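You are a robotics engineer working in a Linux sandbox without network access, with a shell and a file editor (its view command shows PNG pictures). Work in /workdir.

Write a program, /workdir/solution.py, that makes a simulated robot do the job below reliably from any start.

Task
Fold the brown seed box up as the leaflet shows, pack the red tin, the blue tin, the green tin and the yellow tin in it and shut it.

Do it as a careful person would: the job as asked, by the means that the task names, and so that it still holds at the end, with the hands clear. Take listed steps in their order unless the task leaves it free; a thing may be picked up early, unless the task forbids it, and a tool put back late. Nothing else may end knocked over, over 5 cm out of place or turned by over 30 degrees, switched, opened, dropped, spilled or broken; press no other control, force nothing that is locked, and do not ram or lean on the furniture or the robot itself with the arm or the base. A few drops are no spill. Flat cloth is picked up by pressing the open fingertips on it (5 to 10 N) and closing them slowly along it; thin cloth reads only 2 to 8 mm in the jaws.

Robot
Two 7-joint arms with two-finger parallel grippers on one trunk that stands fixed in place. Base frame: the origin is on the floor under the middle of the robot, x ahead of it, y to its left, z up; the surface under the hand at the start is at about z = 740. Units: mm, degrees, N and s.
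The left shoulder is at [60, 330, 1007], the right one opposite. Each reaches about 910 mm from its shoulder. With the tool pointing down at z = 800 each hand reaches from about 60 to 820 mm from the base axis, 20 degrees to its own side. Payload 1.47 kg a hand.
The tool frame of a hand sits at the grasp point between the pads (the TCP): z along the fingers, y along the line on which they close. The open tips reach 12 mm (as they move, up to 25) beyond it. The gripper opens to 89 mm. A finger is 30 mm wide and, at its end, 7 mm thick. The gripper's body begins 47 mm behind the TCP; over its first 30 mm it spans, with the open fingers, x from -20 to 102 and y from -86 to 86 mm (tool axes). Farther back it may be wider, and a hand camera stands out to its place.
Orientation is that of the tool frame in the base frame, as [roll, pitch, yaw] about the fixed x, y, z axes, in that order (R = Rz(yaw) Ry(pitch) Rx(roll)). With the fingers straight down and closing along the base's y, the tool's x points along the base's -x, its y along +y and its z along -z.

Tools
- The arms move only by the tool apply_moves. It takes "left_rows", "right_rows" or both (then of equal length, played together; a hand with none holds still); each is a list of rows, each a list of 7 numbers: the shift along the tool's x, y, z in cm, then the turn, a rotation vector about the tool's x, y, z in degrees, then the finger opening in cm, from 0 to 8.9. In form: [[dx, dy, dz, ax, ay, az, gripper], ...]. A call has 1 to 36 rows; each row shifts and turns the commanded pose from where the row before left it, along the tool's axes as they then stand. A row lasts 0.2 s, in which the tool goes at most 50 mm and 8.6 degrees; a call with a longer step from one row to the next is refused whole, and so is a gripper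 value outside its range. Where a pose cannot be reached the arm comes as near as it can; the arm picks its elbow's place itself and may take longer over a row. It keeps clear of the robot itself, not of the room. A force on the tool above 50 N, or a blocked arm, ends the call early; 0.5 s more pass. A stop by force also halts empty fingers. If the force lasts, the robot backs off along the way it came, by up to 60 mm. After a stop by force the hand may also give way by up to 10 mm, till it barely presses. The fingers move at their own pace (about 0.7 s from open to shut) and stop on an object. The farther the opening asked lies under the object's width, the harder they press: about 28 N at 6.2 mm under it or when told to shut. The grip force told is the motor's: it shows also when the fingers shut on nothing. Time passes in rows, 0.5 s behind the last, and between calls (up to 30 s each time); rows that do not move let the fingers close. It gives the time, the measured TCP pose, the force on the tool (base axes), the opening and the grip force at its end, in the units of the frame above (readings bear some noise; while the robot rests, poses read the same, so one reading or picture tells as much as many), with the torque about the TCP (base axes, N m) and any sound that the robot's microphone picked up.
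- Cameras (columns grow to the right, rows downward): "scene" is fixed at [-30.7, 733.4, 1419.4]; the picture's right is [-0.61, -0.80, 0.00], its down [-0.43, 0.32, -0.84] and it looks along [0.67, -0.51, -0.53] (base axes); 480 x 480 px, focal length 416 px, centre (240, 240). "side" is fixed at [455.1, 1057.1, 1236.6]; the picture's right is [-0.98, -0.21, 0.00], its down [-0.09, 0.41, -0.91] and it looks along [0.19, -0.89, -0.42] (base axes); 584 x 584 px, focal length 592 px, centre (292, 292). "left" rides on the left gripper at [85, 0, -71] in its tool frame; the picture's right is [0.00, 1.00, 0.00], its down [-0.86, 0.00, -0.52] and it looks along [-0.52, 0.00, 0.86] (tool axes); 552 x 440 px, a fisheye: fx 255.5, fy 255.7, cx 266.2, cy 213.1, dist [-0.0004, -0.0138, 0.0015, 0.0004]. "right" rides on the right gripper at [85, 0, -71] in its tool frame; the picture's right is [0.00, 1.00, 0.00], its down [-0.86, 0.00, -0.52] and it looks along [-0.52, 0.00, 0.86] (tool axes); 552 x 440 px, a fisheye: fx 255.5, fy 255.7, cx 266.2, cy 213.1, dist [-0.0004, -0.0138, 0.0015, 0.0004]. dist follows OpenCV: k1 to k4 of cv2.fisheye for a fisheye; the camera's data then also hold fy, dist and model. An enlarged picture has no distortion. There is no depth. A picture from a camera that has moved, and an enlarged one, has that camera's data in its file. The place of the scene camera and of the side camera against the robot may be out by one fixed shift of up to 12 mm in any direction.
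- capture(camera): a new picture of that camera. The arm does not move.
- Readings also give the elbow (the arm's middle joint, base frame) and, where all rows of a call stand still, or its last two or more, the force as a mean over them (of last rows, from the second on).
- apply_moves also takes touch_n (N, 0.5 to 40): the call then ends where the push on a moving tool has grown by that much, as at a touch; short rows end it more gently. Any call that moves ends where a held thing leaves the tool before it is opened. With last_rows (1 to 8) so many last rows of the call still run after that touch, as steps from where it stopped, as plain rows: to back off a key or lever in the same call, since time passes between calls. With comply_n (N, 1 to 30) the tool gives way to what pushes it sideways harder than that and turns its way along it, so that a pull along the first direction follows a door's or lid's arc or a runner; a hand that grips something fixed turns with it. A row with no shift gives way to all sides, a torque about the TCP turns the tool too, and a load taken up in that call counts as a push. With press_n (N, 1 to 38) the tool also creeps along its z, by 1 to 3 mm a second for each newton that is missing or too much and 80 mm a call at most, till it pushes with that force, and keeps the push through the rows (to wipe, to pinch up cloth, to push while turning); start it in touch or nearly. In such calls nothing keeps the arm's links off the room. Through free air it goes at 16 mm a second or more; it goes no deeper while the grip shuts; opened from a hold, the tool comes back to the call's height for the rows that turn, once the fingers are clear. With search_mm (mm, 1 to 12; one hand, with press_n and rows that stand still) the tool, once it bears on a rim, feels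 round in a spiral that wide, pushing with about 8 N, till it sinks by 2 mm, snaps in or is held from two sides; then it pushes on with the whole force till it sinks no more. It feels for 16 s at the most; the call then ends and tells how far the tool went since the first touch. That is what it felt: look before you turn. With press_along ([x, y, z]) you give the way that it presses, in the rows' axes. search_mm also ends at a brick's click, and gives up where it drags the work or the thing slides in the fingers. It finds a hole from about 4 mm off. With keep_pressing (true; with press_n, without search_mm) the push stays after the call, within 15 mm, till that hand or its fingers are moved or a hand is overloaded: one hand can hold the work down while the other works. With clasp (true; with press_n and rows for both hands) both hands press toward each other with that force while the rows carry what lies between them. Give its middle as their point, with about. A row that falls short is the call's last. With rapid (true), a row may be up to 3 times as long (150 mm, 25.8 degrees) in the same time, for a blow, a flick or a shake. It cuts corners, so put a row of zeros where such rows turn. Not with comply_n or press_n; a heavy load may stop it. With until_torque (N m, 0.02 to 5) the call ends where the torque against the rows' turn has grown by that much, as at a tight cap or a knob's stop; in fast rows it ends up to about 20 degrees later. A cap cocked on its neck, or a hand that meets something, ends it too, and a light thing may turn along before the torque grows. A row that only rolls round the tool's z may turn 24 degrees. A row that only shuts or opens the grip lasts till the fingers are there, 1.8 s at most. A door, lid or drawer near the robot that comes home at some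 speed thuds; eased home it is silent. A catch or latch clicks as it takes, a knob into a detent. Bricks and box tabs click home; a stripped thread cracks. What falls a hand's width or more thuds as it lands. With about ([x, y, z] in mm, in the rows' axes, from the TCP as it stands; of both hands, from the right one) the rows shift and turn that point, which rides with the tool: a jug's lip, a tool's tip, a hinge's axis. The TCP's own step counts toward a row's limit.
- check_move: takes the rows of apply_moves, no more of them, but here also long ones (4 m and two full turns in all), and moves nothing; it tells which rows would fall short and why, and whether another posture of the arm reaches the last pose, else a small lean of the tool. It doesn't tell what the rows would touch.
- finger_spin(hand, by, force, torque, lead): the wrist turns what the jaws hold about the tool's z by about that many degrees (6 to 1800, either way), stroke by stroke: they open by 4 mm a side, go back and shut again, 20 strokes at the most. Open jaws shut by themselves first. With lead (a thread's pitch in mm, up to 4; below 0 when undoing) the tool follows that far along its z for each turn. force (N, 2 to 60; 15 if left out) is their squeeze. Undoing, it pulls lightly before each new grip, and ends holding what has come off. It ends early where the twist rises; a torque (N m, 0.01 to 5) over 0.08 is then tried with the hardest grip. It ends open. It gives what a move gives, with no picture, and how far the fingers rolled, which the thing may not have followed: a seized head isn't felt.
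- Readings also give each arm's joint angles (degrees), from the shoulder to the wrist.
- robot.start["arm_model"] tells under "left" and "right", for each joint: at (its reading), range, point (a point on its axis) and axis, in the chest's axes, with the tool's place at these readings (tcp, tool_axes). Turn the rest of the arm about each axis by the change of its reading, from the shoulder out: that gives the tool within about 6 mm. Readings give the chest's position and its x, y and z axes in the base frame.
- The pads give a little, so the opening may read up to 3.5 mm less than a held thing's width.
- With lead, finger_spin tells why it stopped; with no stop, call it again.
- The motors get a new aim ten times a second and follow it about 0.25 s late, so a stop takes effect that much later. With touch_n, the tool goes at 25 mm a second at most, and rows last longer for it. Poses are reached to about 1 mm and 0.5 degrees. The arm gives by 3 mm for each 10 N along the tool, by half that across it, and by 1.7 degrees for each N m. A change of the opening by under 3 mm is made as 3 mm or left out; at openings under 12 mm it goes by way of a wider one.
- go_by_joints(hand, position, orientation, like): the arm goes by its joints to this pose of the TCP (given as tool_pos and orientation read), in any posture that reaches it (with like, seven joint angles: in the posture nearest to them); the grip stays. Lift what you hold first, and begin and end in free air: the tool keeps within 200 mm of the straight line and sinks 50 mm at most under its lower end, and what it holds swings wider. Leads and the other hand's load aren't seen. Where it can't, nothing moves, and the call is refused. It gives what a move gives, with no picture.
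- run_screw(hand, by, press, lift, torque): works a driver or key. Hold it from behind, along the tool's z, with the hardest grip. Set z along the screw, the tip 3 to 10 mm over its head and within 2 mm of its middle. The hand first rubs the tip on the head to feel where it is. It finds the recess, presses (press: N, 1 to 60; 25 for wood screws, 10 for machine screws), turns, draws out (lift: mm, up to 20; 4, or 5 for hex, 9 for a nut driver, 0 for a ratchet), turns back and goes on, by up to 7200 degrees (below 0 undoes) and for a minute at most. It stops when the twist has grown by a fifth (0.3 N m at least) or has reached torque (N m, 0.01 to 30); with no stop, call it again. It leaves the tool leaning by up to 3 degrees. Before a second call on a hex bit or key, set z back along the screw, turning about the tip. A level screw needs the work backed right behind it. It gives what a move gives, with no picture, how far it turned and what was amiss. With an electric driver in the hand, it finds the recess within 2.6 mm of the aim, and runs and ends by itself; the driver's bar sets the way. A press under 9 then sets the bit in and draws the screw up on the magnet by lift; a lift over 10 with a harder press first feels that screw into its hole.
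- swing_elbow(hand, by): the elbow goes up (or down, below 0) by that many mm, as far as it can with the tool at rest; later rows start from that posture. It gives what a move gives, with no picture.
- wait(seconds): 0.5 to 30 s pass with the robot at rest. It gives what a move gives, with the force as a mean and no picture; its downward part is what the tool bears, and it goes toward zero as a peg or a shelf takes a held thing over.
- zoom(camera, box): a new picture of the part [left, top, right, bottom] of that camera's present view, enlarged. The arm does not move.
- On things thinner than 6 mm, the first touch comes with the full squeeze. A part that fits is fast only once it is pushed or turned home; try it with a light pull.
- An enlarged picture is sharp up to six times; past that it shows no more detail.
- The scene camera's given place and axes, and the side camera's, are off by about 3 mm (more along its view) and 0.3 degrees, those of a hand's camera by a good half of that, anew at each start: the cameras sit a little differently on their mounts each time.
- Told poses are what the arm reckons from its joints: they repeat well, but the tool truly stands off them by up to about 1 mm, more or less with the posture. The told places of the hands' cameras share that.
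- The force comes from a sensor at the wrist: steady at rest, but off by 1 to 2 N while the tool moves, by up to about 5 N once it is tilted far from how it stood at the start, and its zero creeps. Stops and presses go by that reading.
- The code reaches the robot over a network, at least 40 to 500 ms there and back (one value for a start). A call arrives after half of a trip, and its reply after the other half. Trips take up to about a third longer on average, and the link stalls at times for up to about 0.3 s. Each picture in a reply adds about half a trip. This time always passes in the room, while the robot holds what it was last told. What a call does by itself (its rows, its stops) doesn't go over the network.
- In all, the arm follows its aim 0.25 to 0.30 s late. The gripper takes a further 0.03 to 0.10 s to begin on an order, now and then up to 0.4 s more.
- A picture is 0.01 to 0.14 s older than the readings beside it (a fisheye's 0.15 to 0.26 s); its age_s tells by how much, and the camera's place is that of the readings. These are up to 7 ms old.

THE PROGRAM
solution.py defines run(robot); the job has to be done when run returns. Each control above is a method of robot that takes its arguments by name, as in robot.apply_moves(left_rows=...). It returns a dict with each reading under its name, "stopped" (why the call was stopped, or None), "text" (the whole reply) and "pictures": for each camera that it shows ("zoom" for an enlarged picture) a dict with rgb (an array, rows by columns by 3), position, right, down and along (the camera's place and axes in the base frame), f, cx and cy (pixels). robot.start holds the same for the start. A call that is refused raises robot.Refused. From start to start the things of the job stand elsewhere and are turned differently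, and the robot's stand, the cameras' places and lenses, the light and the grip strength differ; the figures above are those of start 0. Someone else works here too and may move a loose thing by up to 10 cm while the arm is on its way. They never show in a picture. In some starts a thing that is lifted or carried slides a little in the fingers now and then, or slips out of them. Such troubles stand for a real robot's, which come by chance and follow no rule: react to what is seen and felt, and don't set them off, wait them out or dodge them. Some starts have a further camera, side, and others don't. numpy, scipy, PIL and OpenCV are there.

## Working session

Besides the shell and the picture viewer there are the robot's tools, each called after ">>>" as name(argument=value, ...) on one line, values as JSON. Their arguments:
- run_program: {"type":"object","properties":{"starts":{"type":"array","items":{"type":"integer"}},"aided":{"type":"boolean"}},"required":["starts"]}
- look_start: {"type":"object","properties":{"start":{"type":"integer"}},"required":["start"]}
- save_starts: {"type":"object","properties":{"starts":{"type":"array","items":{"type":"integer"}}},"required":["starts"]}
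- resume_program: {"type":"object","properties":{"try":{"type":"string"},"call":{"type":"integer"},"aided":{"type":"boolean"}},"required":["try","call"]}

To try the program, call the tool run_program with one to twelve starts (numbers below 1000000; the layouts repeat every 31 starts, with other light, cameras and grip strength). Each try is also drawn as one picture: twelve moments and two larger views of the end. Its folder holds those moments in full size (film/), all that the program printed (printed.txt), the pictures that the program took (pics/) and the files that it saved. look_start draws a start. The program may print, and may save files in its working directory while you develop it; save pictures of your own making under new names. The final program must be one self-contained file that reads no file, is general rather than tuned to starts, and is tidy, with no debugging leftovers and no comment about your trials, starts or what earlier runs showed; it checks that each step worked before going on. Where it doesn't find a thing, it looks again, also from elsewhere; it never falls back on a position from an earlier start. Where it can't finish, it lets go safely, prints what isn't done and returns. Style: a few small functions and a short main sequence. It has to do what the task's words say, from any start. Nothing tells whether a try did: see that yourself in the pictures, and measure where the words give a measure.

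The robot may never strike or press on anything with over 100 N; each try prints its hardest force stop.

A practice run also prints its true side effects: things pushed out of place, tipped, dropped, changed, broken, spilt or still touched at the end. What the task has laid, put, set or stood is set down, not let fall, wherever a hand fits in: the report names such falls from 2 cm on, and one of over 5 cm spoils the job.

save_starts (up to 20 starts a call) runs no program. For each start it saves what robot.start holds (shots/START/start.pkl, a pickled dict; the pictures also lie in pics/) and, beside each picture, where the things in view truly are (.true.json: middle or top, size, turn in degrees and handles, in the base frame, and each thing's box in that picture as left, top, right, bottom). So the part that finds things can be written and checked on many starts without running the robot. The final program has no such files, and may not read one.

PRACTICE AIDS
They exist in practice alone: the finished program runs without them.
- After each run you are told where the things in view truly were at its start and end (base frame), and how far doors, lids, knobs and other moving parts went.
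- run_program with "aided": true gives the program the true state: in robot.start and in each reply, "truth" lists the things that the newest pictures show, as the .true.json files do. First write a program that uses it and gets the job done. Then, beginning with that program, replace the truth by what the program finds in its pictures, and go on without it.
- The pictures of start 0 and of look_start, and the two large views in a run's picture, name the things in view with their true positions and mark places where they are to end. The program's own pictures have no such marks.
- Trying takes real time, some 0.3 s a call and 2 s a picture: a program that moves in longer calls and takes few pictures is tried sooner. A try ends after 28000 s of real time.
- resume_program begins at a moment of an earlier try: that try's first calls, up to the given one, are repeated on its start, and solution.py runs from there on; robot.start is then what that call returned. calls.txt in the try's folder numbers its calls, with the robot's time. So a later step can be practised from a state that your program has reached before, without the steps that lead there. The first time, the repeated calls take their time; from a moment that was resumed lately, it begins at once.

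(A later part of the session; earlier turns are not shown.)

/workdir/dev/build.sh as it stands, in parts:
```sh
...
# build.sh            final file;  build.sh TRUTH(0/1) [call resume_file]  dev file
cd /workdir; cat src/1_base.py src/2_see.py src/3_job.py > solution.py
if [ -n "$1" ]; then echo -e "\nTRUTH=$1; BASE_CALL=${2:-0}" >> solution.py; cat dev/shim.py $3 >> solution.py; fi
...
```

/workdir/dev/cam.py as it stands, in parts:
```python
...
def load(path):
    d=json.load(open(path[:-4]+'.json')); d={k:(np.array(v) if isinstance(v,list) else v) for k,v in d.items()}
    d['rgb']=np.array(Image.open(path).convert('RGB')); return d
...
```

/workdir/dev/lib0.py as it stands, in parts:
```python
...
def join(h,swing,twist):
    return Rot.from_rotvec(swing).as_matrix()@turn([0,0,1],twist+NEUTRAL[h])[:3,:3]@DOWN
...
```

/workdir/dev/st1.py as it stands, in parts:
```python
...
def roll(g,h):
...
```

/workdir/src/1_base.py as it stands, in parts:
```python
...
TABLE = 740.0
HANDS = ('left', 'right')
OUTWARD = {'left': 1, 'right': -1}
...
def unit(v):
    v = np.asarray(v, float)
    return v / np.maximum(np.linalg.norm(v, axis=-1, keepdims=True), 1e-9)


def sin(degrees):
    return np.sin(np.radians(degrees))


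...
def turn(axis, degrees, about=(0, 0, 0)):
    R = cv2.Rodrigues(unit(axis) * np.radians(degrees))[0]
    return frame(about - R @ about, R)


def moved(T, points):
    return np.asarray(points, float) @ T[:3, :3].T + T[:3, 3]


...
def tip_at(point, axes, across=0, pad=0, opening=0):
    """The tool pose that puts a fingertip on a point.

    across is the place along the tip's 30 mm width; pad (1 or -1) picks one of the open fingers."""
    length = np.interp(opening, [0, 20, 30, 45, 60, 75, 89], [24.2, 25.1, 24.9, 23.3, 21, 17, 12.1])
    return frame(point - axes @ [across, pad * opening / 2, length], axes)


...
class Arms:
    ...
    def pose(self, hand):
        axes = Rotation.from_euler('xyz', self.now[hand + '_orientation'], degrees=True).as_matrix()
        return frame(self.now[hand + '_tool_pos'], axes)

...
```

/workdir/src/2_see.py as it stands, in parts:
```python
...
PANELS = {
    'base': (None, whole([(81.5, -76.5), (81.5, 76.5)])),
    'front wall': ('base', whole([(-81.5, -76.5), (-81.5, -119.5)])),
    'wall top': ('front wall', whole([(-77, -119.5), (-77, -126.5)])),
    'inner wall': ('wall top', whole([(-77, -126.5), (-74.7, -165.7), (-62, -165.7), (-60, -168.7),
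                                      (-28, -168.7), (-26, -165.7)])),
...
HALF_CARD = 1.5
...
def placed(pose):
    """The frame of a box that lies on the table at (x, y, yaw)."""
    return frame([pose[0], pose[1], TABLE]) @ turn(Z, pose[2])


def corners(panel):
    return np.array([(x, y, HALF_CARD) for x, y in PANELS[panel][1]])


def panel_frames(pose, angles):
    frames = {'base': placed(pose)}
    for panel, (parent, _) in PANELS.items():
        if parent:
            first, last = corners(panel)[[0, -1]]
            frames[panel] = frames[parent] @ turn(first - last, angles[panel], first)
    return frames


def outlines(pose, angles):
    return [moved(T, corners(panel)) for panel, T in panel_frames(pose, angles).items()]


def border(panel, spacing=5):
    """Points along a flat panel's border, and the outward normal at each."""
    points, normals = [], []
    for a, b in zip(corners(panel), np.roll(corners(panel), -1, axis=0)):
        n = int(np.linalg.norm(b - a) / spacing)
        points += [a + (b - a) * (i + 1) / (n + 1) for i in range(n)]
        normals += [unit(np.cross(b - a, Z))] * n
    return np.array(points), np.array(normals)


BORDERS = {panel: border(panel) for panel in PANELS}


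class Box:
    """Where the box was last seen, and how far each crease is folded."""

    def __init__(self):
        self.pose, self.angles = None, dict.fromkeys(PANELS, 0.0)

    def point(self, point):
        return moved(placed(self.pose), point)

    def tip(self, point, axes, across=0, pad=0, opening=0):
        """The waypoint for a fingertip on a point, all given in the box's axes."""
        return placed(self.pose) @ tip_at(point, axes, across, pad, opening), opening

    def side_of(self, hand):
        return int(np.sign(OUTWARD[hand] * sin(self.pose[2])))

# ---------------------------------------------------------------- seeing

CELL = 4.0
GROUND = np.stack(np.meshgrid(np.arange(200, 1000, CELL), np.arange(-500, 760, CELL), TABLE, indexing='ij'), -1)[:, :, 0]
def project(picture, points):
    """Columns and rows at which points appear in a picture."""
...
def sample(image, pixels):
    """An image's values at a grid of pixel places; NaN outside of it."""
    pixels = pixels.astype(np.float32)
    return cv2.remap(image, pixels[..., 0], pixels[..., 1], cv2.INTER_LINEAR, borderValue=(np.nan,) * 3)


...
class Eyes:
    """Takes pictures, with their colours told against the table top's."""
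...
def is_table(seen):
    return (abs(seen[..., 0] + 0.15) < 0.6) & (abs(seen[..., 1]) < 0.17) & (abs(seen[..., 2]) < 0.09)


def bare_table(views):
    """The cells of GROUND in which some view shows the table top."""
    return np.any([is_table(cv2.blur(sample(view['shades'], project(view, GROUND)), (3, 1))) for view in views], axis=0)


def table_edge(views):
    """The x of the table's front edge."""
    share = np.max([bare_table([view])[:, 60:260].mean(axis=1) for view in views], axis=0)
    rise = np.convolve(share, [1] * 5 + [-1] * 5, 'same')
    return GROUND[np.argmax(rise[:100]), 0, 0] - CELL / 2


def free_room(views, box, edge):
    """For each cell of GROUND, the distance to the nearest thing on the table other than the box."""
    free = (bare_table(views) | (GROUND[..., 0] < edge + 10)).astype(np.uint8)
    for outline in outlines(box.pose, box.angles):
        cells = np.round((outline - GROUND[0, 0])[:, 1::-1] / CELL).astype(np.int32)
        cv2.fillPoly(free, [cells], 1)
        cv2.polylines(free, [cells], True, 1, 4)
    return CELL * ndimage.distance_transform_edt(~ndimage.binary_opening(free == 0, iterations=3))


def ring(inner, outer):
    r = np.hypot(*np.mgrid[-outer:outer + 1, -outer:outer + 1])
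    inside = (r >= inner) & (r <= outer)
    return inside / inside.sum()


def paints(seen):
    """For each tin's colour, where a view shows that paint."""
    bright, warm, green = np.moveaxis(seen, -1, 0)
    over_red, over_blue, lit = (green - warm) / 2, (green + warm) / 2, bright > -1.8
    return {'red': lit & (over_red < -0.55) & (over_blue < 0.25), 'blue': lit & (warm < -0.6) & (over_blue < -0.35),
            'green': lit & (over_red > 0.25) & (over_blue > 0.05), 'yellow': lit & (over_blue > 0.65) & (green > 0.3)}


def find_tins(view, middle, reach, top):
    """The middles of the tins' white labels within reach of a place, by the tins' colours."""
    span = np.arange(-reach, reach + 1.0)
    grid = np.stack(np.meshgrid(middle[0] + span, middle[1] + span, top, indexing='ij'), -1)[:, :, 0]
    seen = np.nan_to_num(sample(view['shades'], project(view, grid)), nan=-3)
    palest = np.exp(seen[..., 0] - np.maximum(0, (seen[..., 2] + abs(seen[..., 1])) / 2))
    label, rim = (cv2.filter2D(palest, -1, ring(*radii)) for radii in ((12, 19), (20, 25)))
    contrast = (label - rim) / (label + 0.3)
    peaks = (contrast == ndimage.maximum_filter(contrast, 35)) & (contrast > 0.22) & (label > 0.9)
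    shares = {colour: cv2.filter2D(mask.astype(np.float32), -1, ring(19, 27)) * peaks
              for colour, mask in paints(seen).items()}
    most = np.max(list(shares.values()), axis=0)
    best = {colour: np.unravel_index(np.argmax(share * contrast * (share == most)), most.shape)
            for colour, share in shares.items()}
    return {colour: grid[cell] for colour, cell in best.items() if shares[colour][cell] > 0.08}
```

```bash
cd /workdir; cut -c1-250 runs/046_start3/log.txt | grep -v 'shift<press'
```

```text
1 t5 rearrange<survey lw88.9 rw88.9 box=503,223,741,4,0
2 t11 rearrange<survey 
7 t22 drag_to_edge<<module> box=456,140,742,-35,0
12 t34 drag_to_edge<<module> box=421,143,742,-65,0
17 t46 drag_to_edge<<module> box=410,149,742,-71,0
22 t58 drag_to_edge<<module> box=400,153,742,-76,0
27 t69 drag_to_edge<<module> box=394,157,742,-80,0
33 t82 drag_to_edge<<module> box=388,160,742,-82,0
38 t94 drag_to_edge<<module> box=380,167,742,-88,0
43 t106 drag_to_edge<<module> box=378,168,742,-88,0
49 t113 holding<fold_tray lF-4,2,12 box=378,168,741,-88,0
54 t126 fold_flank<raise_side lF1,2,16 rF-3,-11,11 RS=144 RFE=-20 RBE=-20 box=378,169,741,-89,0
55 t128 fold_flank<raise_side lF1,3,16 rF-4,-10,15 RS=154 RFE=-54 RBE=-54
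56 t143 wait<fold_flank lF2,4,14 rF-2,-6,10 RS=159 RFE=-73 RBE=-73 box=378,170,741,-89,0
57 t146 fold_flank<raise_side lF1,4,14 RS=95 RFE=-42 RBE=-42
60 t149 holding<fold_tray box=377,169,742,-89,0
65 t154 holding<fold_tray rF-1,-2,7 box=378,170,741,-89,0
70 t166 fold_flank<raise_side lF-4,12,13 rF-1,-3,18 LS=146 LFE=-25 LBE=-25 box=378,169,741,-88,0
71 t168 fold_flank<raise_side lF-4,10,14 rF-1,-4,19 LS=159 LFE=-72 LBE=-72 box=379,169,741,-88,0
72 t184 wait<fold_flank lF-2,8,12 rF0,-5,19 LFE=-76 LBE=-76 box=379,168,741,-88,0
73 t186 fold_flank<raise_side rF-1,-5,20 LS=96 LFE=-44 LBE=-44
76 t189 travel<fold_ear rF-1,-4,19 box=379,169,741,-88,0
77 t195 fold_ear<turn_ears_in rF0,-5,18 LS=80 LBE=166 box=381,168,741,-90,0
78 t197 fold_ear<turn_ears_in rF0,-4,18 LBE=87
82 t205 square_side<turn_ears_in rF0,-4,18 LS=92
83 t206 travel<fold_ear rF0,-4,18 box=381,169,741,-90,0
84 t212 fold_ear<turn_ears_in rF0,-3,18 LS=87 LFE=157
85 t215 fold_ear<turn_ears_in rF0,-3,17 LFE=81
89 t222 square_side<turn_ears_in rF1,-3,17 LS=92 box=380,169,741,-90,0
90 t224 holding<fold_tray box=379,168,741,-90,0
95 t232 holding<fold_tray lF-4,2,13 
102 t244 fold_ear<turn_ears_in lF-1,2,18 RS=79 RBE=164 box=380,169,741,-89,0
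103 t246 fold_ear<turn_ears_in lF-1,2,18 RBE=86
107 t254 fold_ear<turn_ears_in lF-1,2,18 RS=76 RBE=160
108 t256 fold_ear<turn_ears_in lF-1,2,17 RBE=89
112 t263 square_side<turn_ears_in lF-1,2,17 RS=92
114 t270 fold_ear<turn_ears_in lF-1,2,17 RS=86 RFE=155
115 t272 fold_ear<turn_ears_in lF-1,2,17 RFE=81
119 t279 square_side<turn_ears_in lF-1,1,17 RS=92
121 t286 lift_from_beside<raise_front_wall lF-1,3,17 rF-6,-4,0 LS=87 LFE=90 FW=90 RS=87 RFE=90 box=379,170,741,-90,0
122 t288 wait<lift_from_beside lF0,2,17 rF-5,-3,-1 box=380,170,741,-90,0
123 t292 lift_from_beside<raise_front_wall lF0,2,17 LFE=84 FW=48 RFE=84
128 t300 roll_front_wall<fold_tray lF0,2,17 LFE=88 FW=80 WT=3 IW=3 RFE=88 box=380,169,741,-90,0
129 t304 roll_front_wall<fold_tray lF0,2,17 rF-2,-1,5 LS=89 LFE=90 FW=91 WT=89 IW=11 RS=89 RFE=92
130 t308 roll_front_wall<fold_tray lF0,2,17 rw47.5 LFE=86 FW=51 WT=44 IW=1 RFE=86
131 t313 roll_front_wall<fold_tray lF1,2,16 rF-7,-6,21 rw65.7 LFE=88 FW=71 WT=62 RFE=88
132 t316 roll_front_wall<fold_tray lF1,2,16 rF-6,-6,21 rw67.6 FW=73 WT=83 IW=6 box=381,170,741,-90,0
133 t318 grip<roll_front_wall lF1,2,16 rF-6,-5,21 rw67.3 
134 t319 shift<roll_front_wall lF2,2,15 rF-8,-6,23 rw63.5 FW=70
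135 t321 grip<roll_front_wall lF2,2,15 rF-8,-6,23 rw63.1 
137 t323 grip<roll_front_wall lF2,2,15 rF-7,-5,21 
138 t325 shift<roll_front_wall lF3,3,14 rF-16,-10,29 rw48.3 FW=62 WT=77 IW=1 box=381,170,742,-90,0
139 t326 grip<roll_front_wall rF-1,-2,3 rw26.2 LFE=90 FW=90 WT=2 IW=-1 RFE=90 box=388,169,741,-90,0 stopped in row 2 (right hand): the held thing left the tool; the commanded pose is now the measured one
))
         ~~~~~~~~~~~~~~~~~~~~~~~~~~~~~~~~~~~^^^^^^^^^^^^
  File "solution.py", line 866, in run
    fold_tray(job)
    ~~~~~~~~~^^^^^
  File "solution.py", line 697, in fold_tray
    roll_front_wall(job, 'right')
    ~~~~~~~~~~~~~~~^^^^^^^^^^^^^^
  File "solution.py", line 672, in roll_front_wall
    arms.grip(hand, 3)
    ~~~~~~~~~^^^^^^^^^
  File "solution.py", line 177, in grip
    self.move({hand: [(self.aim[hand], opening)] * 4})
    ~~~~~~~~~^^^^^^^^^^^^^^^^^^^^^^^^^^^^^^^^^^^^^^^^^
  File "solution.py", line 156, in move
    raise Trouble(self.now['stopped'])
<run_path>.Trouble: stopped in row 2 (right hand): the held thing left the tool; the commanded pose is now the measured one

real 539
```

```bash
cd /workdir; cut -c1-230 runs/046_start13/log.txt | grep -v 'shift<press' | awk '$1<45 || $1>108'
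```

```text
1 t5 rearrange<survey lw88.8 rw88.8 box=635,262,741,-6,0
2 t11 rearrange<survey 
7 t22 drag_to_edge<<module> box=596,239,742,-27,0
12 t34 drag_to_edge<<module> box=552,229,742,-55,0
18 t49 drag_to_edge<<module> box=496,204,742,-76,0
24 t62 drag_to_edge<<module> box=480,208,741,-87,0
29 t73 drag_to_edge<<module> box=477,208,742,-88,0
34 t81 holding<fold_tray lF-4,0,7 box=477,208,741,-88,0
39 t94 fold_flank<raise_side lF-1,2,17 rF-4,-11,10 RFE=-19 RBE=-19 RS=144 box=478,209,741,-88,0
40 t96 fold_flank<raise_side lF0,2,16 rF-6,-11,14 RFE=-44 RBE=-44 RS=151 box=478,210,741,-88,0
41 t112 wait<fold_flank lF0,3,16 rF-2,-5,8 RFE=-70 RBE=-70 RS=158 box=479,210,741,-88,0
42 t115 fold_flank<raise_side lF-1,3,17 RFE=-40 RBE=-40 RS=94
109 t258 lift_from_beside<raise_front_wall lF1,2,17 LFE=84 FW=48 RFE=84
114 t266 roll_front_wall<fold_tray lF1,2,17 LFE=88 FW=80 WT=3 IW=2 RFE=88
115 t270 roll_front_wall<fold_tray lF1,2,16 rF-1,-1,5 LFE=90 LS=89 FW=91 WT=89 IW=11 RFE=90 RS=89
116 t275 roll_front_wall<fold_tray lF1,2,17 rw47.9 LFE=88 FW=67 WT=58 IW=3 RFE=88
117 t278 roll_front_wall<fold_tray lF1,2,16 rF-1,-2,9 rw48.7 FW=80 WT=90 IW=21
118 t282 roll_front_wall<fold_tray lF1,2,17 rF4,0,6 rw19.3 LFE=90 FW=88 IW=71 RFE=90
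119 t283 grip<roll_front_wall lF0,2,17 rF4,0,6 
120 t284 shift<roll_front_wall lF0,2,17 rF4,1,4 box=479,211,741,-90,0
121 t286 grip<roll_front_wall lF0,2,17 rF4,1,4 WT=88 IW=73
122 t287 shift<roll_front_wall lF0,2,18 rF5,2,1 rw18.5 box=479,210,741,-90,0
123 t288 grip<roll_front_wall lF0,2,18 rF5,2,1 IW=75
124 t289 shift<roll_front_wall lF0,2,18 rF4,2,0 rw17.1 WT=83 IW=82
125 t290 grip<roll_front_wall lF-1,2,18 rF4,2,-1 WT=81 IW=85
126 t292 shift<roll_front_wall lF-1,1,18 rF2,0,-4 rw9.2 FW=90 WT=71 IW=109
127 t293 grip<roll_front_wall lF-1,2,18 rF1,-2,-6 box=479,210,742,-90,0
128 t296 grip<roll_front_wall lF-1,2,18 rw34.4 WT=73 IW=106 box=479,210,741,-90,0
130 t299 grip<roll_front_wall lF-1,2,18 
132 t302 holding<roll_front_wall lF0,2,17 rF-1,-3,7 WT=81 IW=98 heard: click, click
136 t306 wait<roll_front_wall lF0,2,17 rF-2,-4,18 
137 t308 holding<roll_front_wall lF0,2,17 
140 t313 holding<fold_tray box=478,210,741,-90,0
145 t325 carry<fold_lid 
146 t327 grip<carry lw2.8 box=478,211,742,-90,0
147 t334 carry<fold_lid box=635,201,742,90,0
148 t335 grip<carry lw30.0 
154 t345 holding<fold_lid lF-3,0,6 box=635,201,741,90,0
160 t356 lift_from_beside<fold_lid lF-2,2,18 BW=90 LW=2 RBE=90 box=635,203,741,87,0
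161 t359 wait<lift_from_beside lF-2,2,18 
162 t363 lift_from_beside<fold_lid lF-2,2,18 BW=40 LW=-1 RBE=88
165 t368 holding<fold_lid box=634,202,741,87,0
172 t379 holding<fold_lid rF0,-1,4 BW=35 box=619,203,785,87,35
179 t393 fold_flank<fold_wing lF0,4,2 rF-2,-3,17 RW=111 box=620,201,785,87,35
180 t394 wait<fold_flank lF0,4,2 rF-2,-3,17 
181 t396 fold_flank<fold_wing rF-2,-3,17 RW=58
184 t401 holding<fold_lid 
189 t410 holding<fold_lid lF-4,-1,8 
196 t423 fold_flank<fold_wing lF-2,1,18 rF-1,-5,1 LW=116
197 t424 wait<fold_flank lF-2,1,18 rF-1,-5,2 
198 t426 fold_flank<fold_wing lF-2,1,18 LW=61
202 t434 lift_from_beside<fold_flap lF1,2,16 rF-9,-6,-2 FL=55 box=622,202,785,87,35
203 t437 wait<lift_from_beside lF1,2,16 rF-8,-6,-2 
204 t441 lift_from_beside<fold_flap lF1,2,16 FL=29
207 t448 fold_flap<fold_lid lF1,2,17 rF-2,0,3 FL=147
208 t458 wait<fold_flap lF1,2,17 rF-1,1,3 
209 t461 fold_flap<fold_lid lF1,2,16 FL=88
212 t467 holding<fold_lid 
216 t472 travel<carry lw30.0 BW=37 box=636,201,741,87,0
217 t474 carry<fold_lid 
218 t476 grip<carry lw2.8 box=637,203,742,87,0
219 t481 carry<fold_lid box=536,172,742,90,0
220 t482 grip<carry lw30.0 box=536,172,741,90,0
   tin red True [-2.  2.]
   tin red True [-1.  1.]
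230 t496 pack<<module> 
231 t497 grip<pack rw46.8 
232 t501 pack<<module> 
233 t503 pack<<module> 
234 t505 pack<<module> rw54.3 
   tin blue True [-1.  2.]
   tin blue True [-1.  0.]
241 t514 pack<<module> 
242 t516 grip<pack rw46.5 
243 t520 pack<<module> 
244 t522 pack<<module> 
245 t524 pack<<module> rw54.3 
   tin green True [-2.  2.]
   tin green True [-2.  1.]
252 t532 pack<<module> 
253 t534 grip<pack rw46.8 
254 t537 pack<<module> 
255 t539 pack<<module> 
256 t541 pack<<module> rw54.3 
   tin yellow True [-1.  1.]
   tin yellow True [-3.  1.]
262 t547 pack<<module> 
263 t549 grip<pack rw46.5 
264 t553 pack<<module> 
265 t555 pack<<module> 
266 t557 pack<<module> rw54.3 
268 t560 rearrange<shut 
273 t568 swing_lid_over<shut BW=31 FL=102 box=537,172,741,90,0
274 t571 travel<holding FL=98 box=538,172,741,90,0
275 t573 holding<swing_lid_over lF-3,1,9 
279 t582 swing_lid_over<shut lF0,0,12 LID=33 FL=88 box=538,172,742,90,0
280 t586 swing_lid_over<shut lF0,0,11 rw32.5 LID=37 box=538,172,741,90,0
281 t588 holding<swing_lid_over LW=63
282 t589 shift<swing_lid_over rw32.8 LBE=90
283 t591 travel<guide_wings_in lw32.8 BW=91 box=539,172,741,90,0
284 t592 guide_wings_in<shut RBE=90
285 t595 both<guide_wings_in lF-1,4,0 lw33.6 rF0,-4,1 LW=90 RW=99 box=540,174,741,91,0
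286 t598 both<guide_wings_in lF-1,4,0 rF0,-4,1 LW=94 LID=62 box=538,174,741,91,0
287 t601 both<guide_wings_in lw32.8 rw32.5 LW=88 RW=88
292 t607 tuck_flap_in<shut 
293 t608 tuck_flap_in<shut LID=68 box=540,174,741,91,0
294 t610 tuck_flap_in<shut FL=104 box=539,174,741,91,0
295 t612 tuck_flap_in<shut rF-2,0,5 LID=77 FL=111
296 t615 tuck_flap_in<shut rF0,1,3 FL=96
297 t618 tuck_flap_in<shut LID=90 FL=90
298 t619 tuck_flap_in<shut 
real 926
```

```bash
cd /workdir; cat > dev/looks.py <<'E'
import sys,pickle,glob,numpy as np,cv2
from PIL import Image
d=sys.argv[1]; lo,hi=int(sys.argv[2]),int(sys.argv[3]); cols=int(sys.argv[4]); w=int(sys.argv[5]); ims=[]
for f in sorted(glob.glob(d+'/*_*.pkl'),key=lambda f:f[-7:]):
    n=int(f[-7:-4])
    if lo<=n<=hi:
        L=pickle.load(open(f,'rb'))
        for v in L['views']:
            im=cv2.resize(v['rgb'][:360],(w,w*360//552),interpolation=cv2.INTER_AREA); cv2.putText(im,f"{n} {v['camera'][0]} {','.join(L.get('creases',()))}",(3,14),0,.5,(255,255,0)); ims.append(im)
ims+=[ims[0]*0]*(-len(ims)%cols)
Image.fromarray(np.vstack([np.hstack(ims[i:i+cols]) for i in range(0,len(ims),cols)])).save('view/a.png'); print(len(ims))
E
python3 dev/looks.py runs/046_start13 30 215 5 380
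```

```text
35
```

View /workdir/view/a.png

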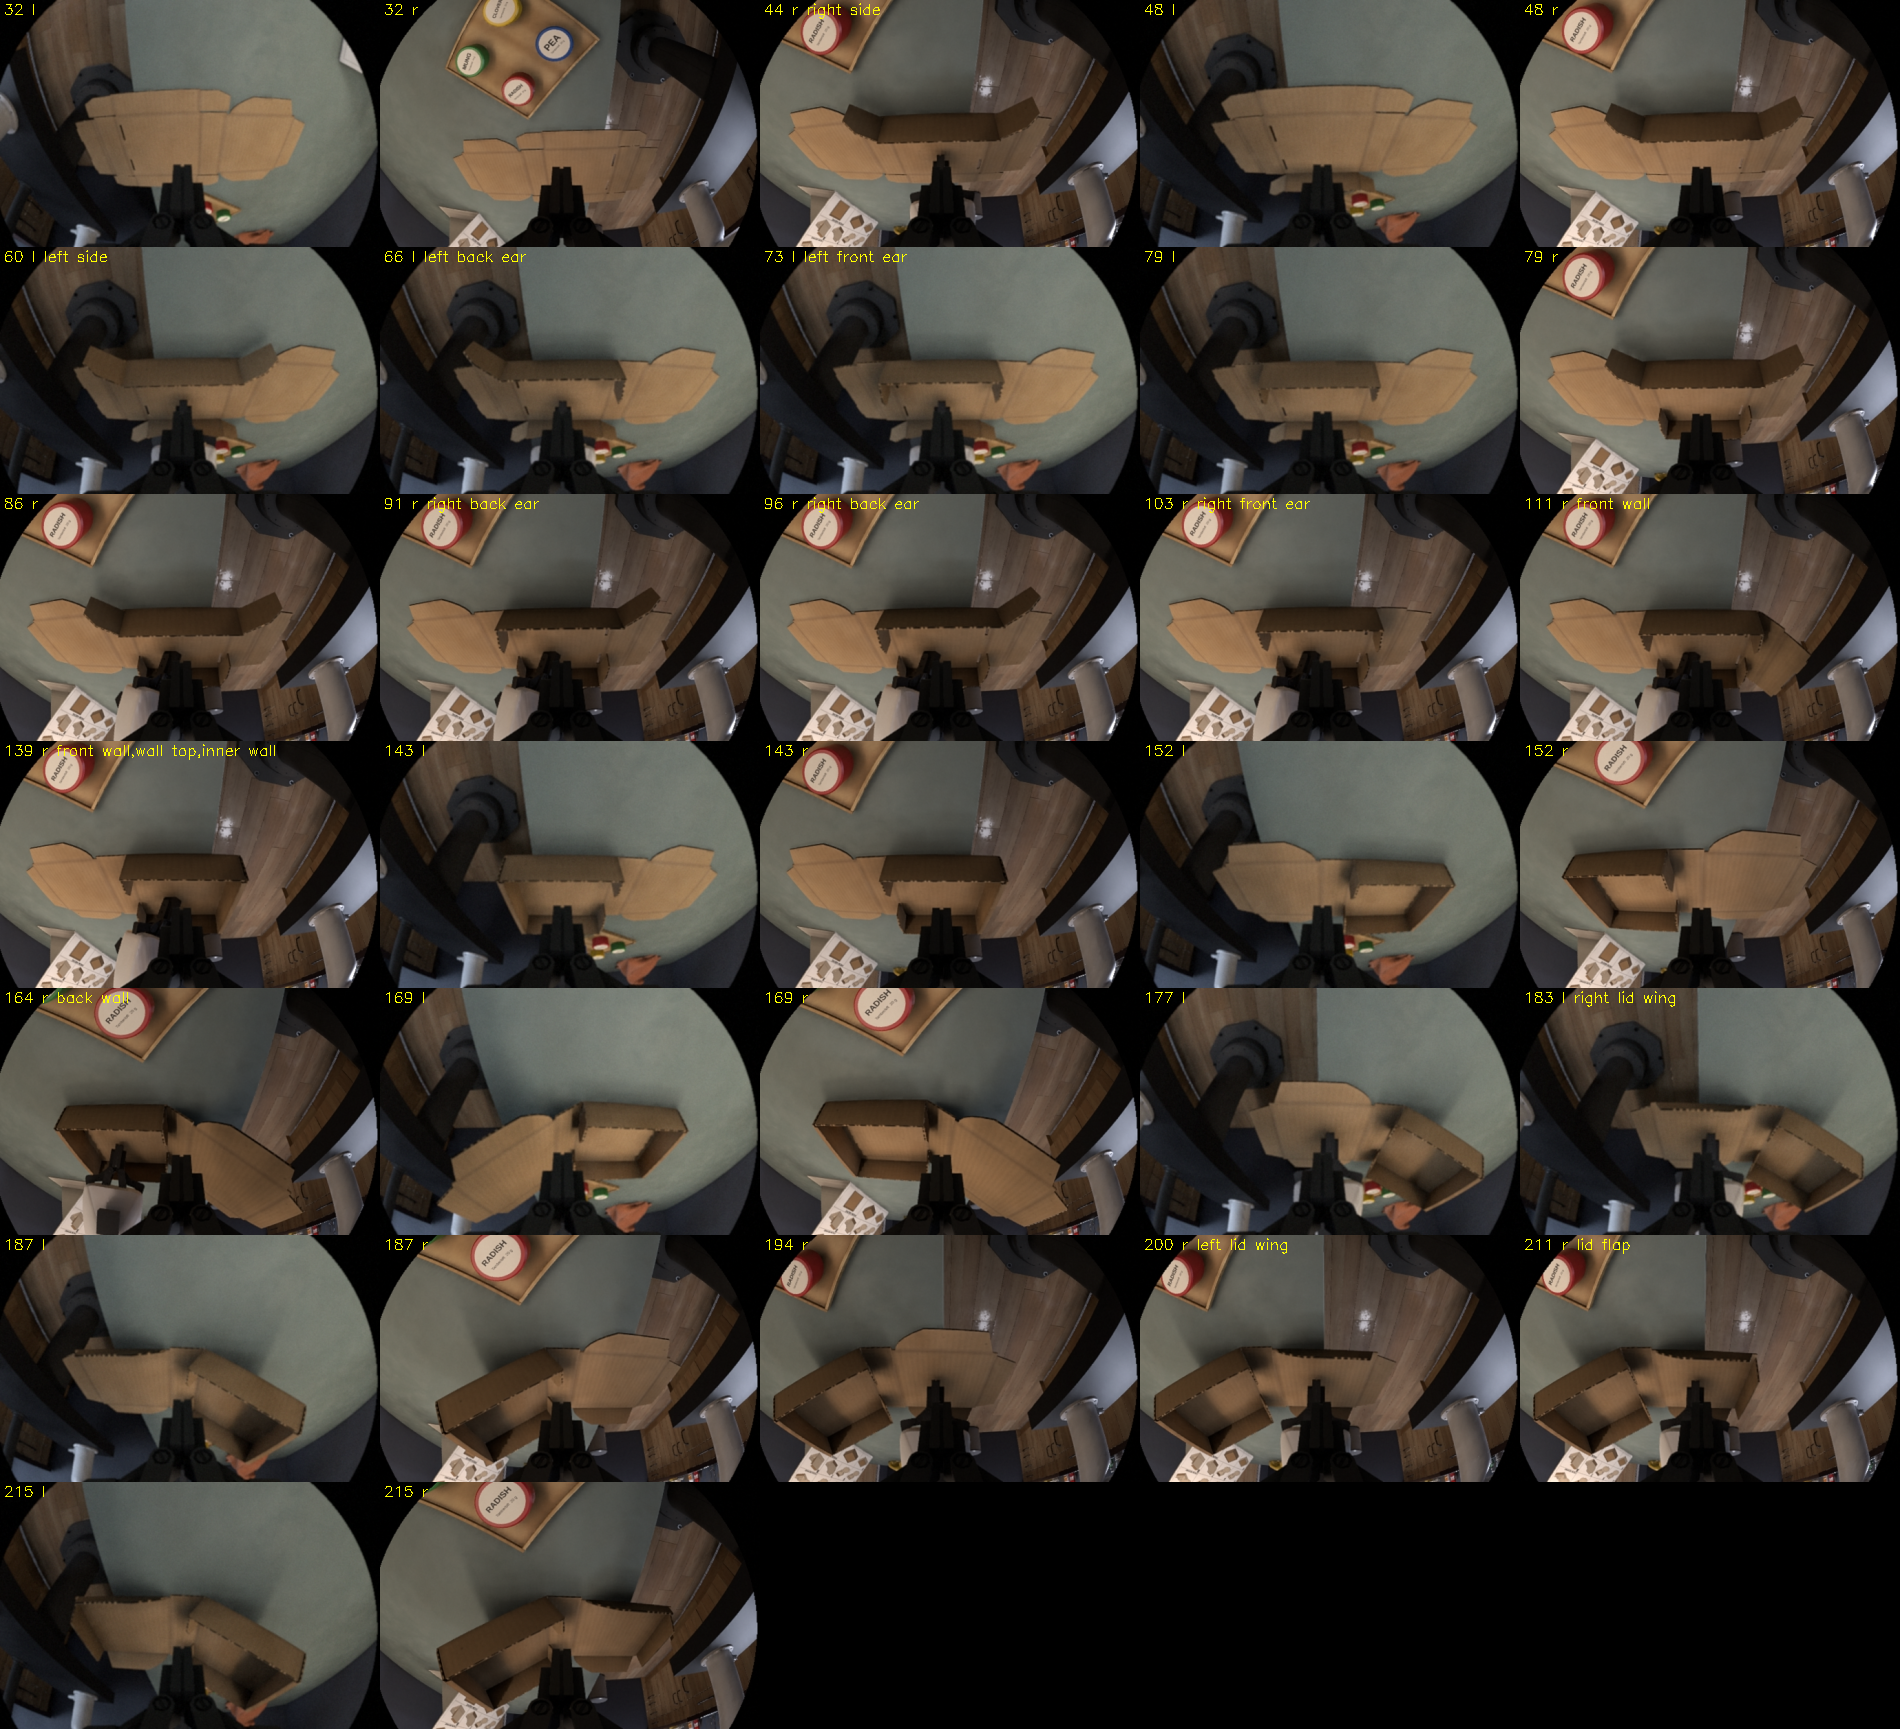

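```bash
cd /workdir
python3 - <<'E'
s=open('src/2_see.py').read()
a=s.index('def panel_frames'); b=s.index('# ---------------------------------------------------------------- seeing')
s=s[:a]+'''def panel_frames(pose, angles):
    """The frame of each panel; the angle of the base is how far the tray is tipped onto its back wall."""
    frames = {'base': placed(pose) @ turn(-X, angles['base'], corners('back wall')[0])}
    for panel, (parent, _) in list(PANELS.items())[1:]:
        first, last = corners(panel)[[0, -1]]
        frames[panel] = frames[parent] @ turn(first - last, angles[panel], first)
    return np.array(list(frames.values()))


def borders(spacing=5):
    """Points along the flat panels' borders, with the outward normal and the panel's number for each."""
    samples = [(point, unit(np.cross(b - a, Z)), number) for number, panel in enumerate(PANELS)
               for a, b in zip(corners(panel), np.roll(corners(panel), -1, axis=0))
               for point in np.linspace(a, b, 2 + int(np.linalg.norm(b - a) / spacing))[1:-1]]
    return [np.array(column) for column in zip(*samples)]


def blank_map():
    """The number of the panel at each square millimetre of the flat blank, or -1."""
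    numbers = np.full((640, 640), -1, np.int16)
    for number, panel in enumerate(PANELS):
        cv2.fillPoly(numbers, [np.round(corners(panel)[:, 1::-1] + 320).astype(np.int32)], number)
    return numbers


BORDER, BORDER_NORMAL, BORDER_PANEL = borders()
BLANK = blank_map()


def border_points(frames, out=0, up=0):
    """The border points of the folded box, moved outward in their panel's plane and up from it."""
    T = frames[BORDER_PANEL]
    return np.einsum('nij,nj->ni', T[:, :3, :3], BORDER + out * BORDER_NORMAL + up * Z) + T[:, :3, 3]


def panel_in_sight(frames, eye, points):
    """The number of the first panel on the ray from the eye through each point, or -1."""
    depths = []
    for number, T in enumerate(np.linalg.inv(frames)):
        origin, rays = moved(T, eye), (points - eye) @ T[:3, :3].T
        depth = (HALF_CARD - origin[2]) / (rays[:, 2] + 1e-9)
        x, y, _ = np.clip(origin + depth[:, None] * rays + 320.5, 0, 639).astype(int).T
        depths.append(np.where((BLANK[x, y] == number) & (depth > 0), depth, np.inf))
    return np.where(np.isfinite(np.min(depths, axis=0)), np.argmin(depths, axis=0), -1)


class Box:
    """Where the box was last seen, and how far each crease is folded."""

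    def __init__(self):
        self.pose, self.angles = None, dict.fromkeys(PANELS, 0.0)

    def point(self, point):
        return moved(placed(self.pose), point)

    def tip(self, point, axes, across=0, pad=0, opening=0):
        """The waypoint for a fingertip on a point, all given in the box's axes."""
        return placed(self.pose) @ tip_at(point, axes, across, pad, opening), opening

    def side_of(self, hand):
        return int(np.sign(OUTWARD[hand] * sin(self.pose[2])))


'''+s[b:]
a=s.index('def free_room'); b=s.index('def ring(')
s=s[:a]+'''def free_room(views, box, edge):
    """For each cell of GROUND, the distance to the nearest thing on the table other than the box."""
    under_box = panel_in_sight(panel_frames(box.pose, box.angles), box.point(1e5 * Z), GROUND.reshape(-1, 3)) >= 0
    free = ndimage.binary_dilation(under_box.reshape(GROUND.shape[:2]), iterations=2)
    free |= bare_table(views) | (GROUND[..., 0] < edge + 10)
    return CELL * ndimage.distance_transform_edt(~ndimage.binary_opening(~free, iterations=3))


def before_table(view, points, edge):
    """Whether points appear in front of the table top rather than the floor."""
    eye = view['position']
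    return eye[0] + (points[..., 0] - eye[0]) * (eye[2] - TABLE) / np.maximum(eye[2] - points[..., 2], 1) > edge + 4


class Contour:
    """The edges of the box that a view should show, and what it does show across each of them."""

    OFFSETS = np.arange(-16, 16.1, 0.5)

    def __init__(self, view, frames, edge, offsets=OFFSETS):
        eye, normals = view['position'], frames[:, :3, 2]
        inner, outer = border_points(frames, -2), border_points(frames, 2)
        facing = np.sign(((eye - inner) * normals[BORDER_PANEL]).sum(axis=1))
        self.face = (-HALF_CARD * facing * np.sign(((eye - inner) * (outer - inner)).sum(axis=1)))[:, None]
        beyond = panel_in_sight(frames, eye, outer)
        self.shown = ((panel_in_sight(frames, eye, inner) == BORDER_PANEL)
                      & ((beyond < 0) | (abs((normals[beyond] * normals[BORDER_PANEL]).sum(axis=1)) < 0.9)))
        self.on_table = ((beyond < 0) & before_table(view, outer, edge))[self.shown]
        along = project(view, inner + np.cross(normals[BORDER_PANEL], outer - inner)) - project(view, inner)
        self.across = (facing[:, None] * unit(along)[:, ::-1] * [-1, 1])[self.shown]
        lines = self.pixels(view, frames)[:, None] + offsets[:, None] * self.across[:, None]
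        inside, outside = (sample(view['shades'], lines + k * self.across[:, None]) for k in (-1.5, 1.5))
        step, card = inside - outside, np.clip(inside[..., 1] / 0.2, 0, 1)
        against_table = np.tanh(step[..., 1] / 0.3) * (outside[..., 0] > -1.2)
        against_other = 0.7 * np.tanh(abs(step[..., 0]) / 0.35) * ((beyond < 0)[self.shown, None] | (outside[..., 1] > 0.15))
        self.match = np.nan_to_num(card * np.maximum(0, np.where(self.on_table[:, None], against_table, against_other)))

    def pixels(self, view, frames):
        return project(view, border_points(frames, up=self.face)[self.shown])

    def misses(self, reach):
        """How many pixels outward each edge is really seen, within about this reach, and how surely."""
        weights = self.match ** 4 * np.exp(-(self.OFFSETS / reach) ** 2 / 2)
        return weights @ self.OFFSETS / (weights.sum(axis=1) + 1e-9), weights.max(axis=1) ** 0.25


def remounted(view, error):
    """A view whose camera is shifted and turned a little on its mount."""
    axes = np.column_stack([view['right'], view['down'], view['along']])
    right, down, along = (axes @ cv2.Rodrigues(np.radians(error[3:]))[0]).T
    return {**view, 'position': view['position'] + axes @ error[:3], 'right': right, 'down': down, 'along': along}


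def fit(model, spreads, edge, reaches=(8, 6, 4, 3, 2, 2, 1.5, 1.5)):
    """The changes, each of about its spread, for which model(changes) = (frames, views) matches the pictures."""
    changes = np.zeros(len(spreads))
    for reach in reaches:
        frames, views = model(changes)
        nudged = [model(changes + 0.01 * nudge) for nudge in np.eye(len(changes))]
        slopes, misses = [np.diag(1 / np.array(spreads))], [-changes / spreads]
        for i, view in enumerate(views):
            contour = Contour(view, frames, edge)
            miss, sure = contour.misses(reach)
            shifts = np.array([contour.pixels(v[i], f) for f, v in nudged]) - contour.pixels(view, frames)
            slopes.append((100 * (shifts * contour.across).sum(axis=-1) * sure).T)
            misses.append(miss * sure)
        changes += np.linalg.lstsq(np.vstack(slopes), np.concatenate(misses), rcond=None)[0]
    return changes


def fit_box(views, pose, angles, edge):
    """The pose and the angles near the given ones that match the views, and the share of the outline found."""
    loose = [panel for panel in angles if angles[panel]]

    def state(changes):
        return pose + changes[:3], {**angles, **{p: angles[p] + c for p, c in zip(loose, changes[3:])}}

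    found = state(fit(lambda changes: (panel_frames(*state(changes)), views), [30, 30, 15] + [1] * len(loose), edge))
    contours = [Contour(view, panel_frames(*found), edge, np.linspace(-1.5, 1.5, 5)) for view in views]
    outline = np.concatenate([contour.match.max(axis=1)[contour.on_table] for contour in contours])
    return *found, (outline > 0.4).sum() / max(len(outline), 40)


def scan_crease(views, pose, angles, edge, panel, tried):
    """The one of the tried angles at which a panel's edges best match the views."""
    def match(angle):
        frames = panel_frames(pose, {**angles, panel: angle})
        return sum((Contour(view, frames, edge, np.array([-1, 0, 1])).match.max(axis=1) - 0.3).sum() for view in views)

    return float(max(tried, key=match))


def search_box(views, angles, edge):
    """The likeliest poses of the box anywhere on the table, one for each quarter turn."""
    points = border_points(panel_frames((0, 0, 0), angles), -4)[::7] - TABLE * Z
    levels = np.round(points[:, 2], -1)

    def card_at(height):
        seen = [(sample(view['shades'], project(view, GROUND + height * Z)), view) for view in views]
        return sum(before_table(view, GROUND + height * Z, edge) * ((s[..., 1] > 0.2) - np.float32(2) * is_table(s))
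                   for s, view in seen)

    def best_at(yaw):
        cells = np.round(moved(turn(Z, yaw), points)[:, :2] / CELL).astype(int)
        score = sum(np.roll(maps[level], -cell, (0, 1)) for cell, level in zip(cells, levels))
        return score.max(), *GROUND[np.unravel_index(np.argmax(score), score.shape)][:2], yaw

    maps = {level: card_at(level) for level in set(levels)}
    return [np.array(max(best_at(yaw) for yaw in range(first, first + 90, 4))[1:]) for first in range(-180, 180, 90)]


def mount_errors(views, pose, edge):
    """How each hand's camera sits on its mount, from views of the flat blank with the hands turned two ways."""
    flat = dict.fromkeys(PANELS, 0.0)

    def errors(changes):
        return dict(zip(HANDS, changes[3:].reshape(2, 6)))

    def model(changes):
        return panel_frames(pose + changes[:3], flat), [remounted(v, errors(changes)[v['camera']]) for v in views]

    return errors(fit(model, [30, 30, 15] + 2 * ([2] * 3 + [0.2] * 3), edge))


'''+s[b:]
open('src/2_see.py','w').write(s)
E
cat > dev/t3.py <<'E'
exec(open('src/1_base.py').read()+open('src/2_see.py').read())
import pickle,json,types,time
np.set_printoptions(suppress=True,precision=1,linewidth=200)
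for s in range(31):
    st=pickle.load(open(f'shots/{s}/start.pkl','rb')); E=Eyes(types.SimpleNamespace(start=st))
    t=[x for x in json.load(open(f'shots/{s}/pics/000_left.true.json'))['things'] if x['name']=='brown seed box'][0]
    V=[E.view(c,st['pictures'][c]) for c in ('left','right')]
    b=Box(); T=np.array([*t['centre'][:2],t['yaw']]); e=table_edge(V); t0=time.time()
    C=search_box(V,b.angles,e); t1=time.time(); F=sorted([fit_box(V,c,b.angles,e) for c in C],key=lambda f:-f[2])
    print(s,F[0][0]-T,[round(float(f[2]),2) for f in F],round(t1-t0,1),round(time.time()-t1,1))
E
python3 dev/t3.py
```

```text
0 [-3.   0.4 -0.7] [0.78, 0.46, 0.26, 0.24] 0.3 0.3
1 [ 0.1 -0.8  0.4] [0.84, 0.84, 0.53, 0.53] 0.3 0.3
2 [-3.2 -2.3  0.2] [0.83, 0.52, 0.17, 0.16] 0.3 0.3
3 [-0.9  0.4  0.2] [0.9, 0.9, 0.5, 0.5] 0.3 0.3
4 [ 0.4 -0.9 -0.3] [0.81, 0.47, 0.17, 0.12] 0.3 0.3
5 [-1.3 -1.7 -0.2] [0.79, 0.48, 0.29, 0.19] 0.3 0.3
6 [-2.  -0.1  0. ] [0.86, 0.49, 0.42, 0.2] 0.3 0.3
7 [-4.9 -1.2 -0.4] [0.76, 0.76, 0.55, 0.46] 0.3 0.3
8 [-1.1 -1.8  0.6] [0.86, 0.52, 0.19, 0.19] 0.3 0.3
9 [-2.9  3.4  0.3] [0.83, 0.81, 0.47, 0.27] 0.3 0.3
10 [-4.5 -1.3  0.5] [0.87, 0.56, 0.31, 0.19] 0.3 0.3
11 [-2.5 -3.7 -0.4] [0.8, 0.8, 0.49, 0.49] 0.3 0.3
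12 [-1.9 -2.2 -0.7] [0.84, 0.48, 0.27, 0.2] 0.3 0.3
13 [-1.  -3.1 -0.1] [0.77, 0.77, 0.55, 0.55] 0.3 0.3
14 [-0.1  0.4  0.1] [0.9, 0.9, 0.49, 0.49] 0.3 0.3
15 [-0.4 -2.6 -0.4] [0.69, 0.32, 0.17, 0.13] 0.3 0.3
16 [-2.2  0.2  0.4] [0.83, 0.51, 0.46, 0.32] 0.3 0.3
17 [-0.8 -1.7 -0.4] [0.81, 0.81, 0.52, 0.52] 0.3 0.3
18 [-2.9  0.9 -0.5] [0.78, 0.78, 0.47, 0.45] 0.3 0.3
19 [-0.5 -0.4 -0.1] [0.77, 0.77, 0.52, 0.47] 0.3 0.3
20 [ 2.6 -1.4 -0.5] [0.83, 0.43, 0.21, 0.14] 0.3 0.3
21 [-0.2 -1.6  0.4] [0.82, 0.51, 0.32, 0.22] 0.3 0.3
22 [-2.7  1.8 -0.1] [0.77, 0.77, 0.47, 0.47] 0.3 0.3
23 [-3.   0.4 -0.5] [0.81, 0.81, 0.47, 0.47] 0.3 0.3
24 [-4.  -3.5  0.3] [0.84, 0.84, 0.54, 0.53] 0.3 0.3
25 [-2.7  0.9  0.4] [0.89, 0.89, 0.52, 0.51] 0.3 0.3
26 [-2.  -1.8 -0.1] [0.8, 0.8, 0.52, 0.52] 0.3 0.3
27 [-2.3  0.2 -0.1] [0.81, 0.48, 0.25, 0.22] 0.3 0.3
28 [-3.7  2.6  0.4] [0.76, 0.76, 0.43, 0.43] 0.3 0.3
29 [-2.8  0.4 -0. ] [0.81, 0.81, 0.55, 0.54] 0.3 0.3
30 [-1.1  2.5 -0.6] [0.88, 0.88, 0.53, 0.52] 0.3 0.3
```

```bash
cd /workdir; cat > dev/t4.py <<'E'
exec(open('src/1_base.py').read()+open('src/2_see.py').read())
import pickle,json,types,time
np.set_printoptions(suppress=True,precision=2,linewidth=200)
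R=[];TE=[];PE={'left':[],'right':[],'scene':[]}
for s in range(31):
    st=pickle.load(open(f'shots/{s}/start.pkl','rb')); E=Eyes(types.SimpleNamespace(start=st))
    t=[x for x in json.load(open(f'shots/{s}/pics/000_left.true.json'))['things'] if x['name']=='brown seed box'][0]
    V=[E.view(c,st['pictures'][c]) for c in ('left','right','scene')]
    b=Box(); T=np.array([*t['centre'][:2],t['yaw']]); e=table_edge(V[:2])
    for v in V: PE[v['camera']].append(fit_box([v],T,b.angles,e)[0]-T)
    p=T+PE['left'][-1]; c=Contour(V[0],panel_frames(p,b.angles),e); m,w=c.misses(3)
    r=np.full(len(BORDER),np.nan); r[np.where(c.shown)[0][(w>.4)&c.on_table]]=m[(w>.4)&c.on_table]; R.append(r)
    tins=np.array([x['centre'] for x in json.load(open(f'shots/{s}/pics/000_right.true.json'))['things'] if x['name']=='tin'])
    TE+= [(q-tins[np.argmin(np.hypot(*(tins-q)[:,:2].T))])[:2] for q in find_tins(V[1],(600,0),400,771).values()]
for k,v in PE.items(): print(k,np.median(v,0),np.std(v,0))
print('tins',np.mean(TE,0),np.std(TE,0))
R=np.array(R); names=list(PANELS)
import itertools,warnings; warnings.simplefilter('ignore')
for k,g in itertools.groupby(range(len(BORDER)),key=lambda i:(BORDER_PANEL[i],*BORDER_NORMAL[i].round(2))):
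    g=list(g)
    if np.isfinite(R[:,g]).sum()>30: print(names[k[0]],BORDER[g].mean(0)[:2].round(),round(np.nanmean(R[:,g]),2),end=' | ')
E
python3 dev/t4.py
```

```text
left [-2.22 -0.9  -0.05] [1.94 1.89 0.37]
right [-1.45 -0.37 -0.07] [2.39 2.79 0.47]
scene [-2.15  2.6   0.05] [7.12 6.49 0.46]
tins [-1.43 -0.66] [1.92 1.56]
inner wall [ -76. -146.] 0.2 | inner wall [  -0. -167.] -0.01 | inner wall [  76. -146.] 0.46 | back wall [80. 98.] -0.97 | back wall [-80.  98.] -1.07 | lid [ 76. 191.] 0.65 | lid [ -0. 263.] 0.59 | lid [-76. 191.] 0.4 | lid flap [ 66. 280.] 0.17 | lid flap [  0. 297.] -0.11 | lid flap [-66. 280.] 0.12 | right side [122.  -0.] 0.7 | left side [-122.    0.] 0.55 | right front ear [  97. -128.] 0.04 | right front ear [ 116. -118.] 0.5 | right front ear [120. -91.] 0.65 | left front ear [-120.  -91.] 0.52 | left front ear [-116. -118.] 0.45 | left front ear [ -97. -128.] 0.06 | right back ear [121.  88.] 0.38 | right back ear [116. 112.] 0.56 | right back ear [ 97. 122.] 0.6 | right back ear [83. 98.] -1.66 | left back ear [-83.  98.] -1.57 | left back ear [-97. 122.] 0.66 | left back ear [-116.  113.] 0.52 | left back ear [-121.   88.] 0.24 | right lid wing [ 83. 128.] -0.66 | right lid wing [ 96. 141.] 0.57 | right lid wing [107. 158.] 0.66 | right lid wing [110. 204.] 0.42 | right lid wing [ 94. 250.] -0.17 | left lid wing [-94. 250.] -0.11 | left lid wing [-110.  204.] 0.3 | left lid wing [-107.  158.] 0.46 | left lid wing [-96. 141.] 0.39 | left lid wing [-83. 128.] -0.73 | 
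```

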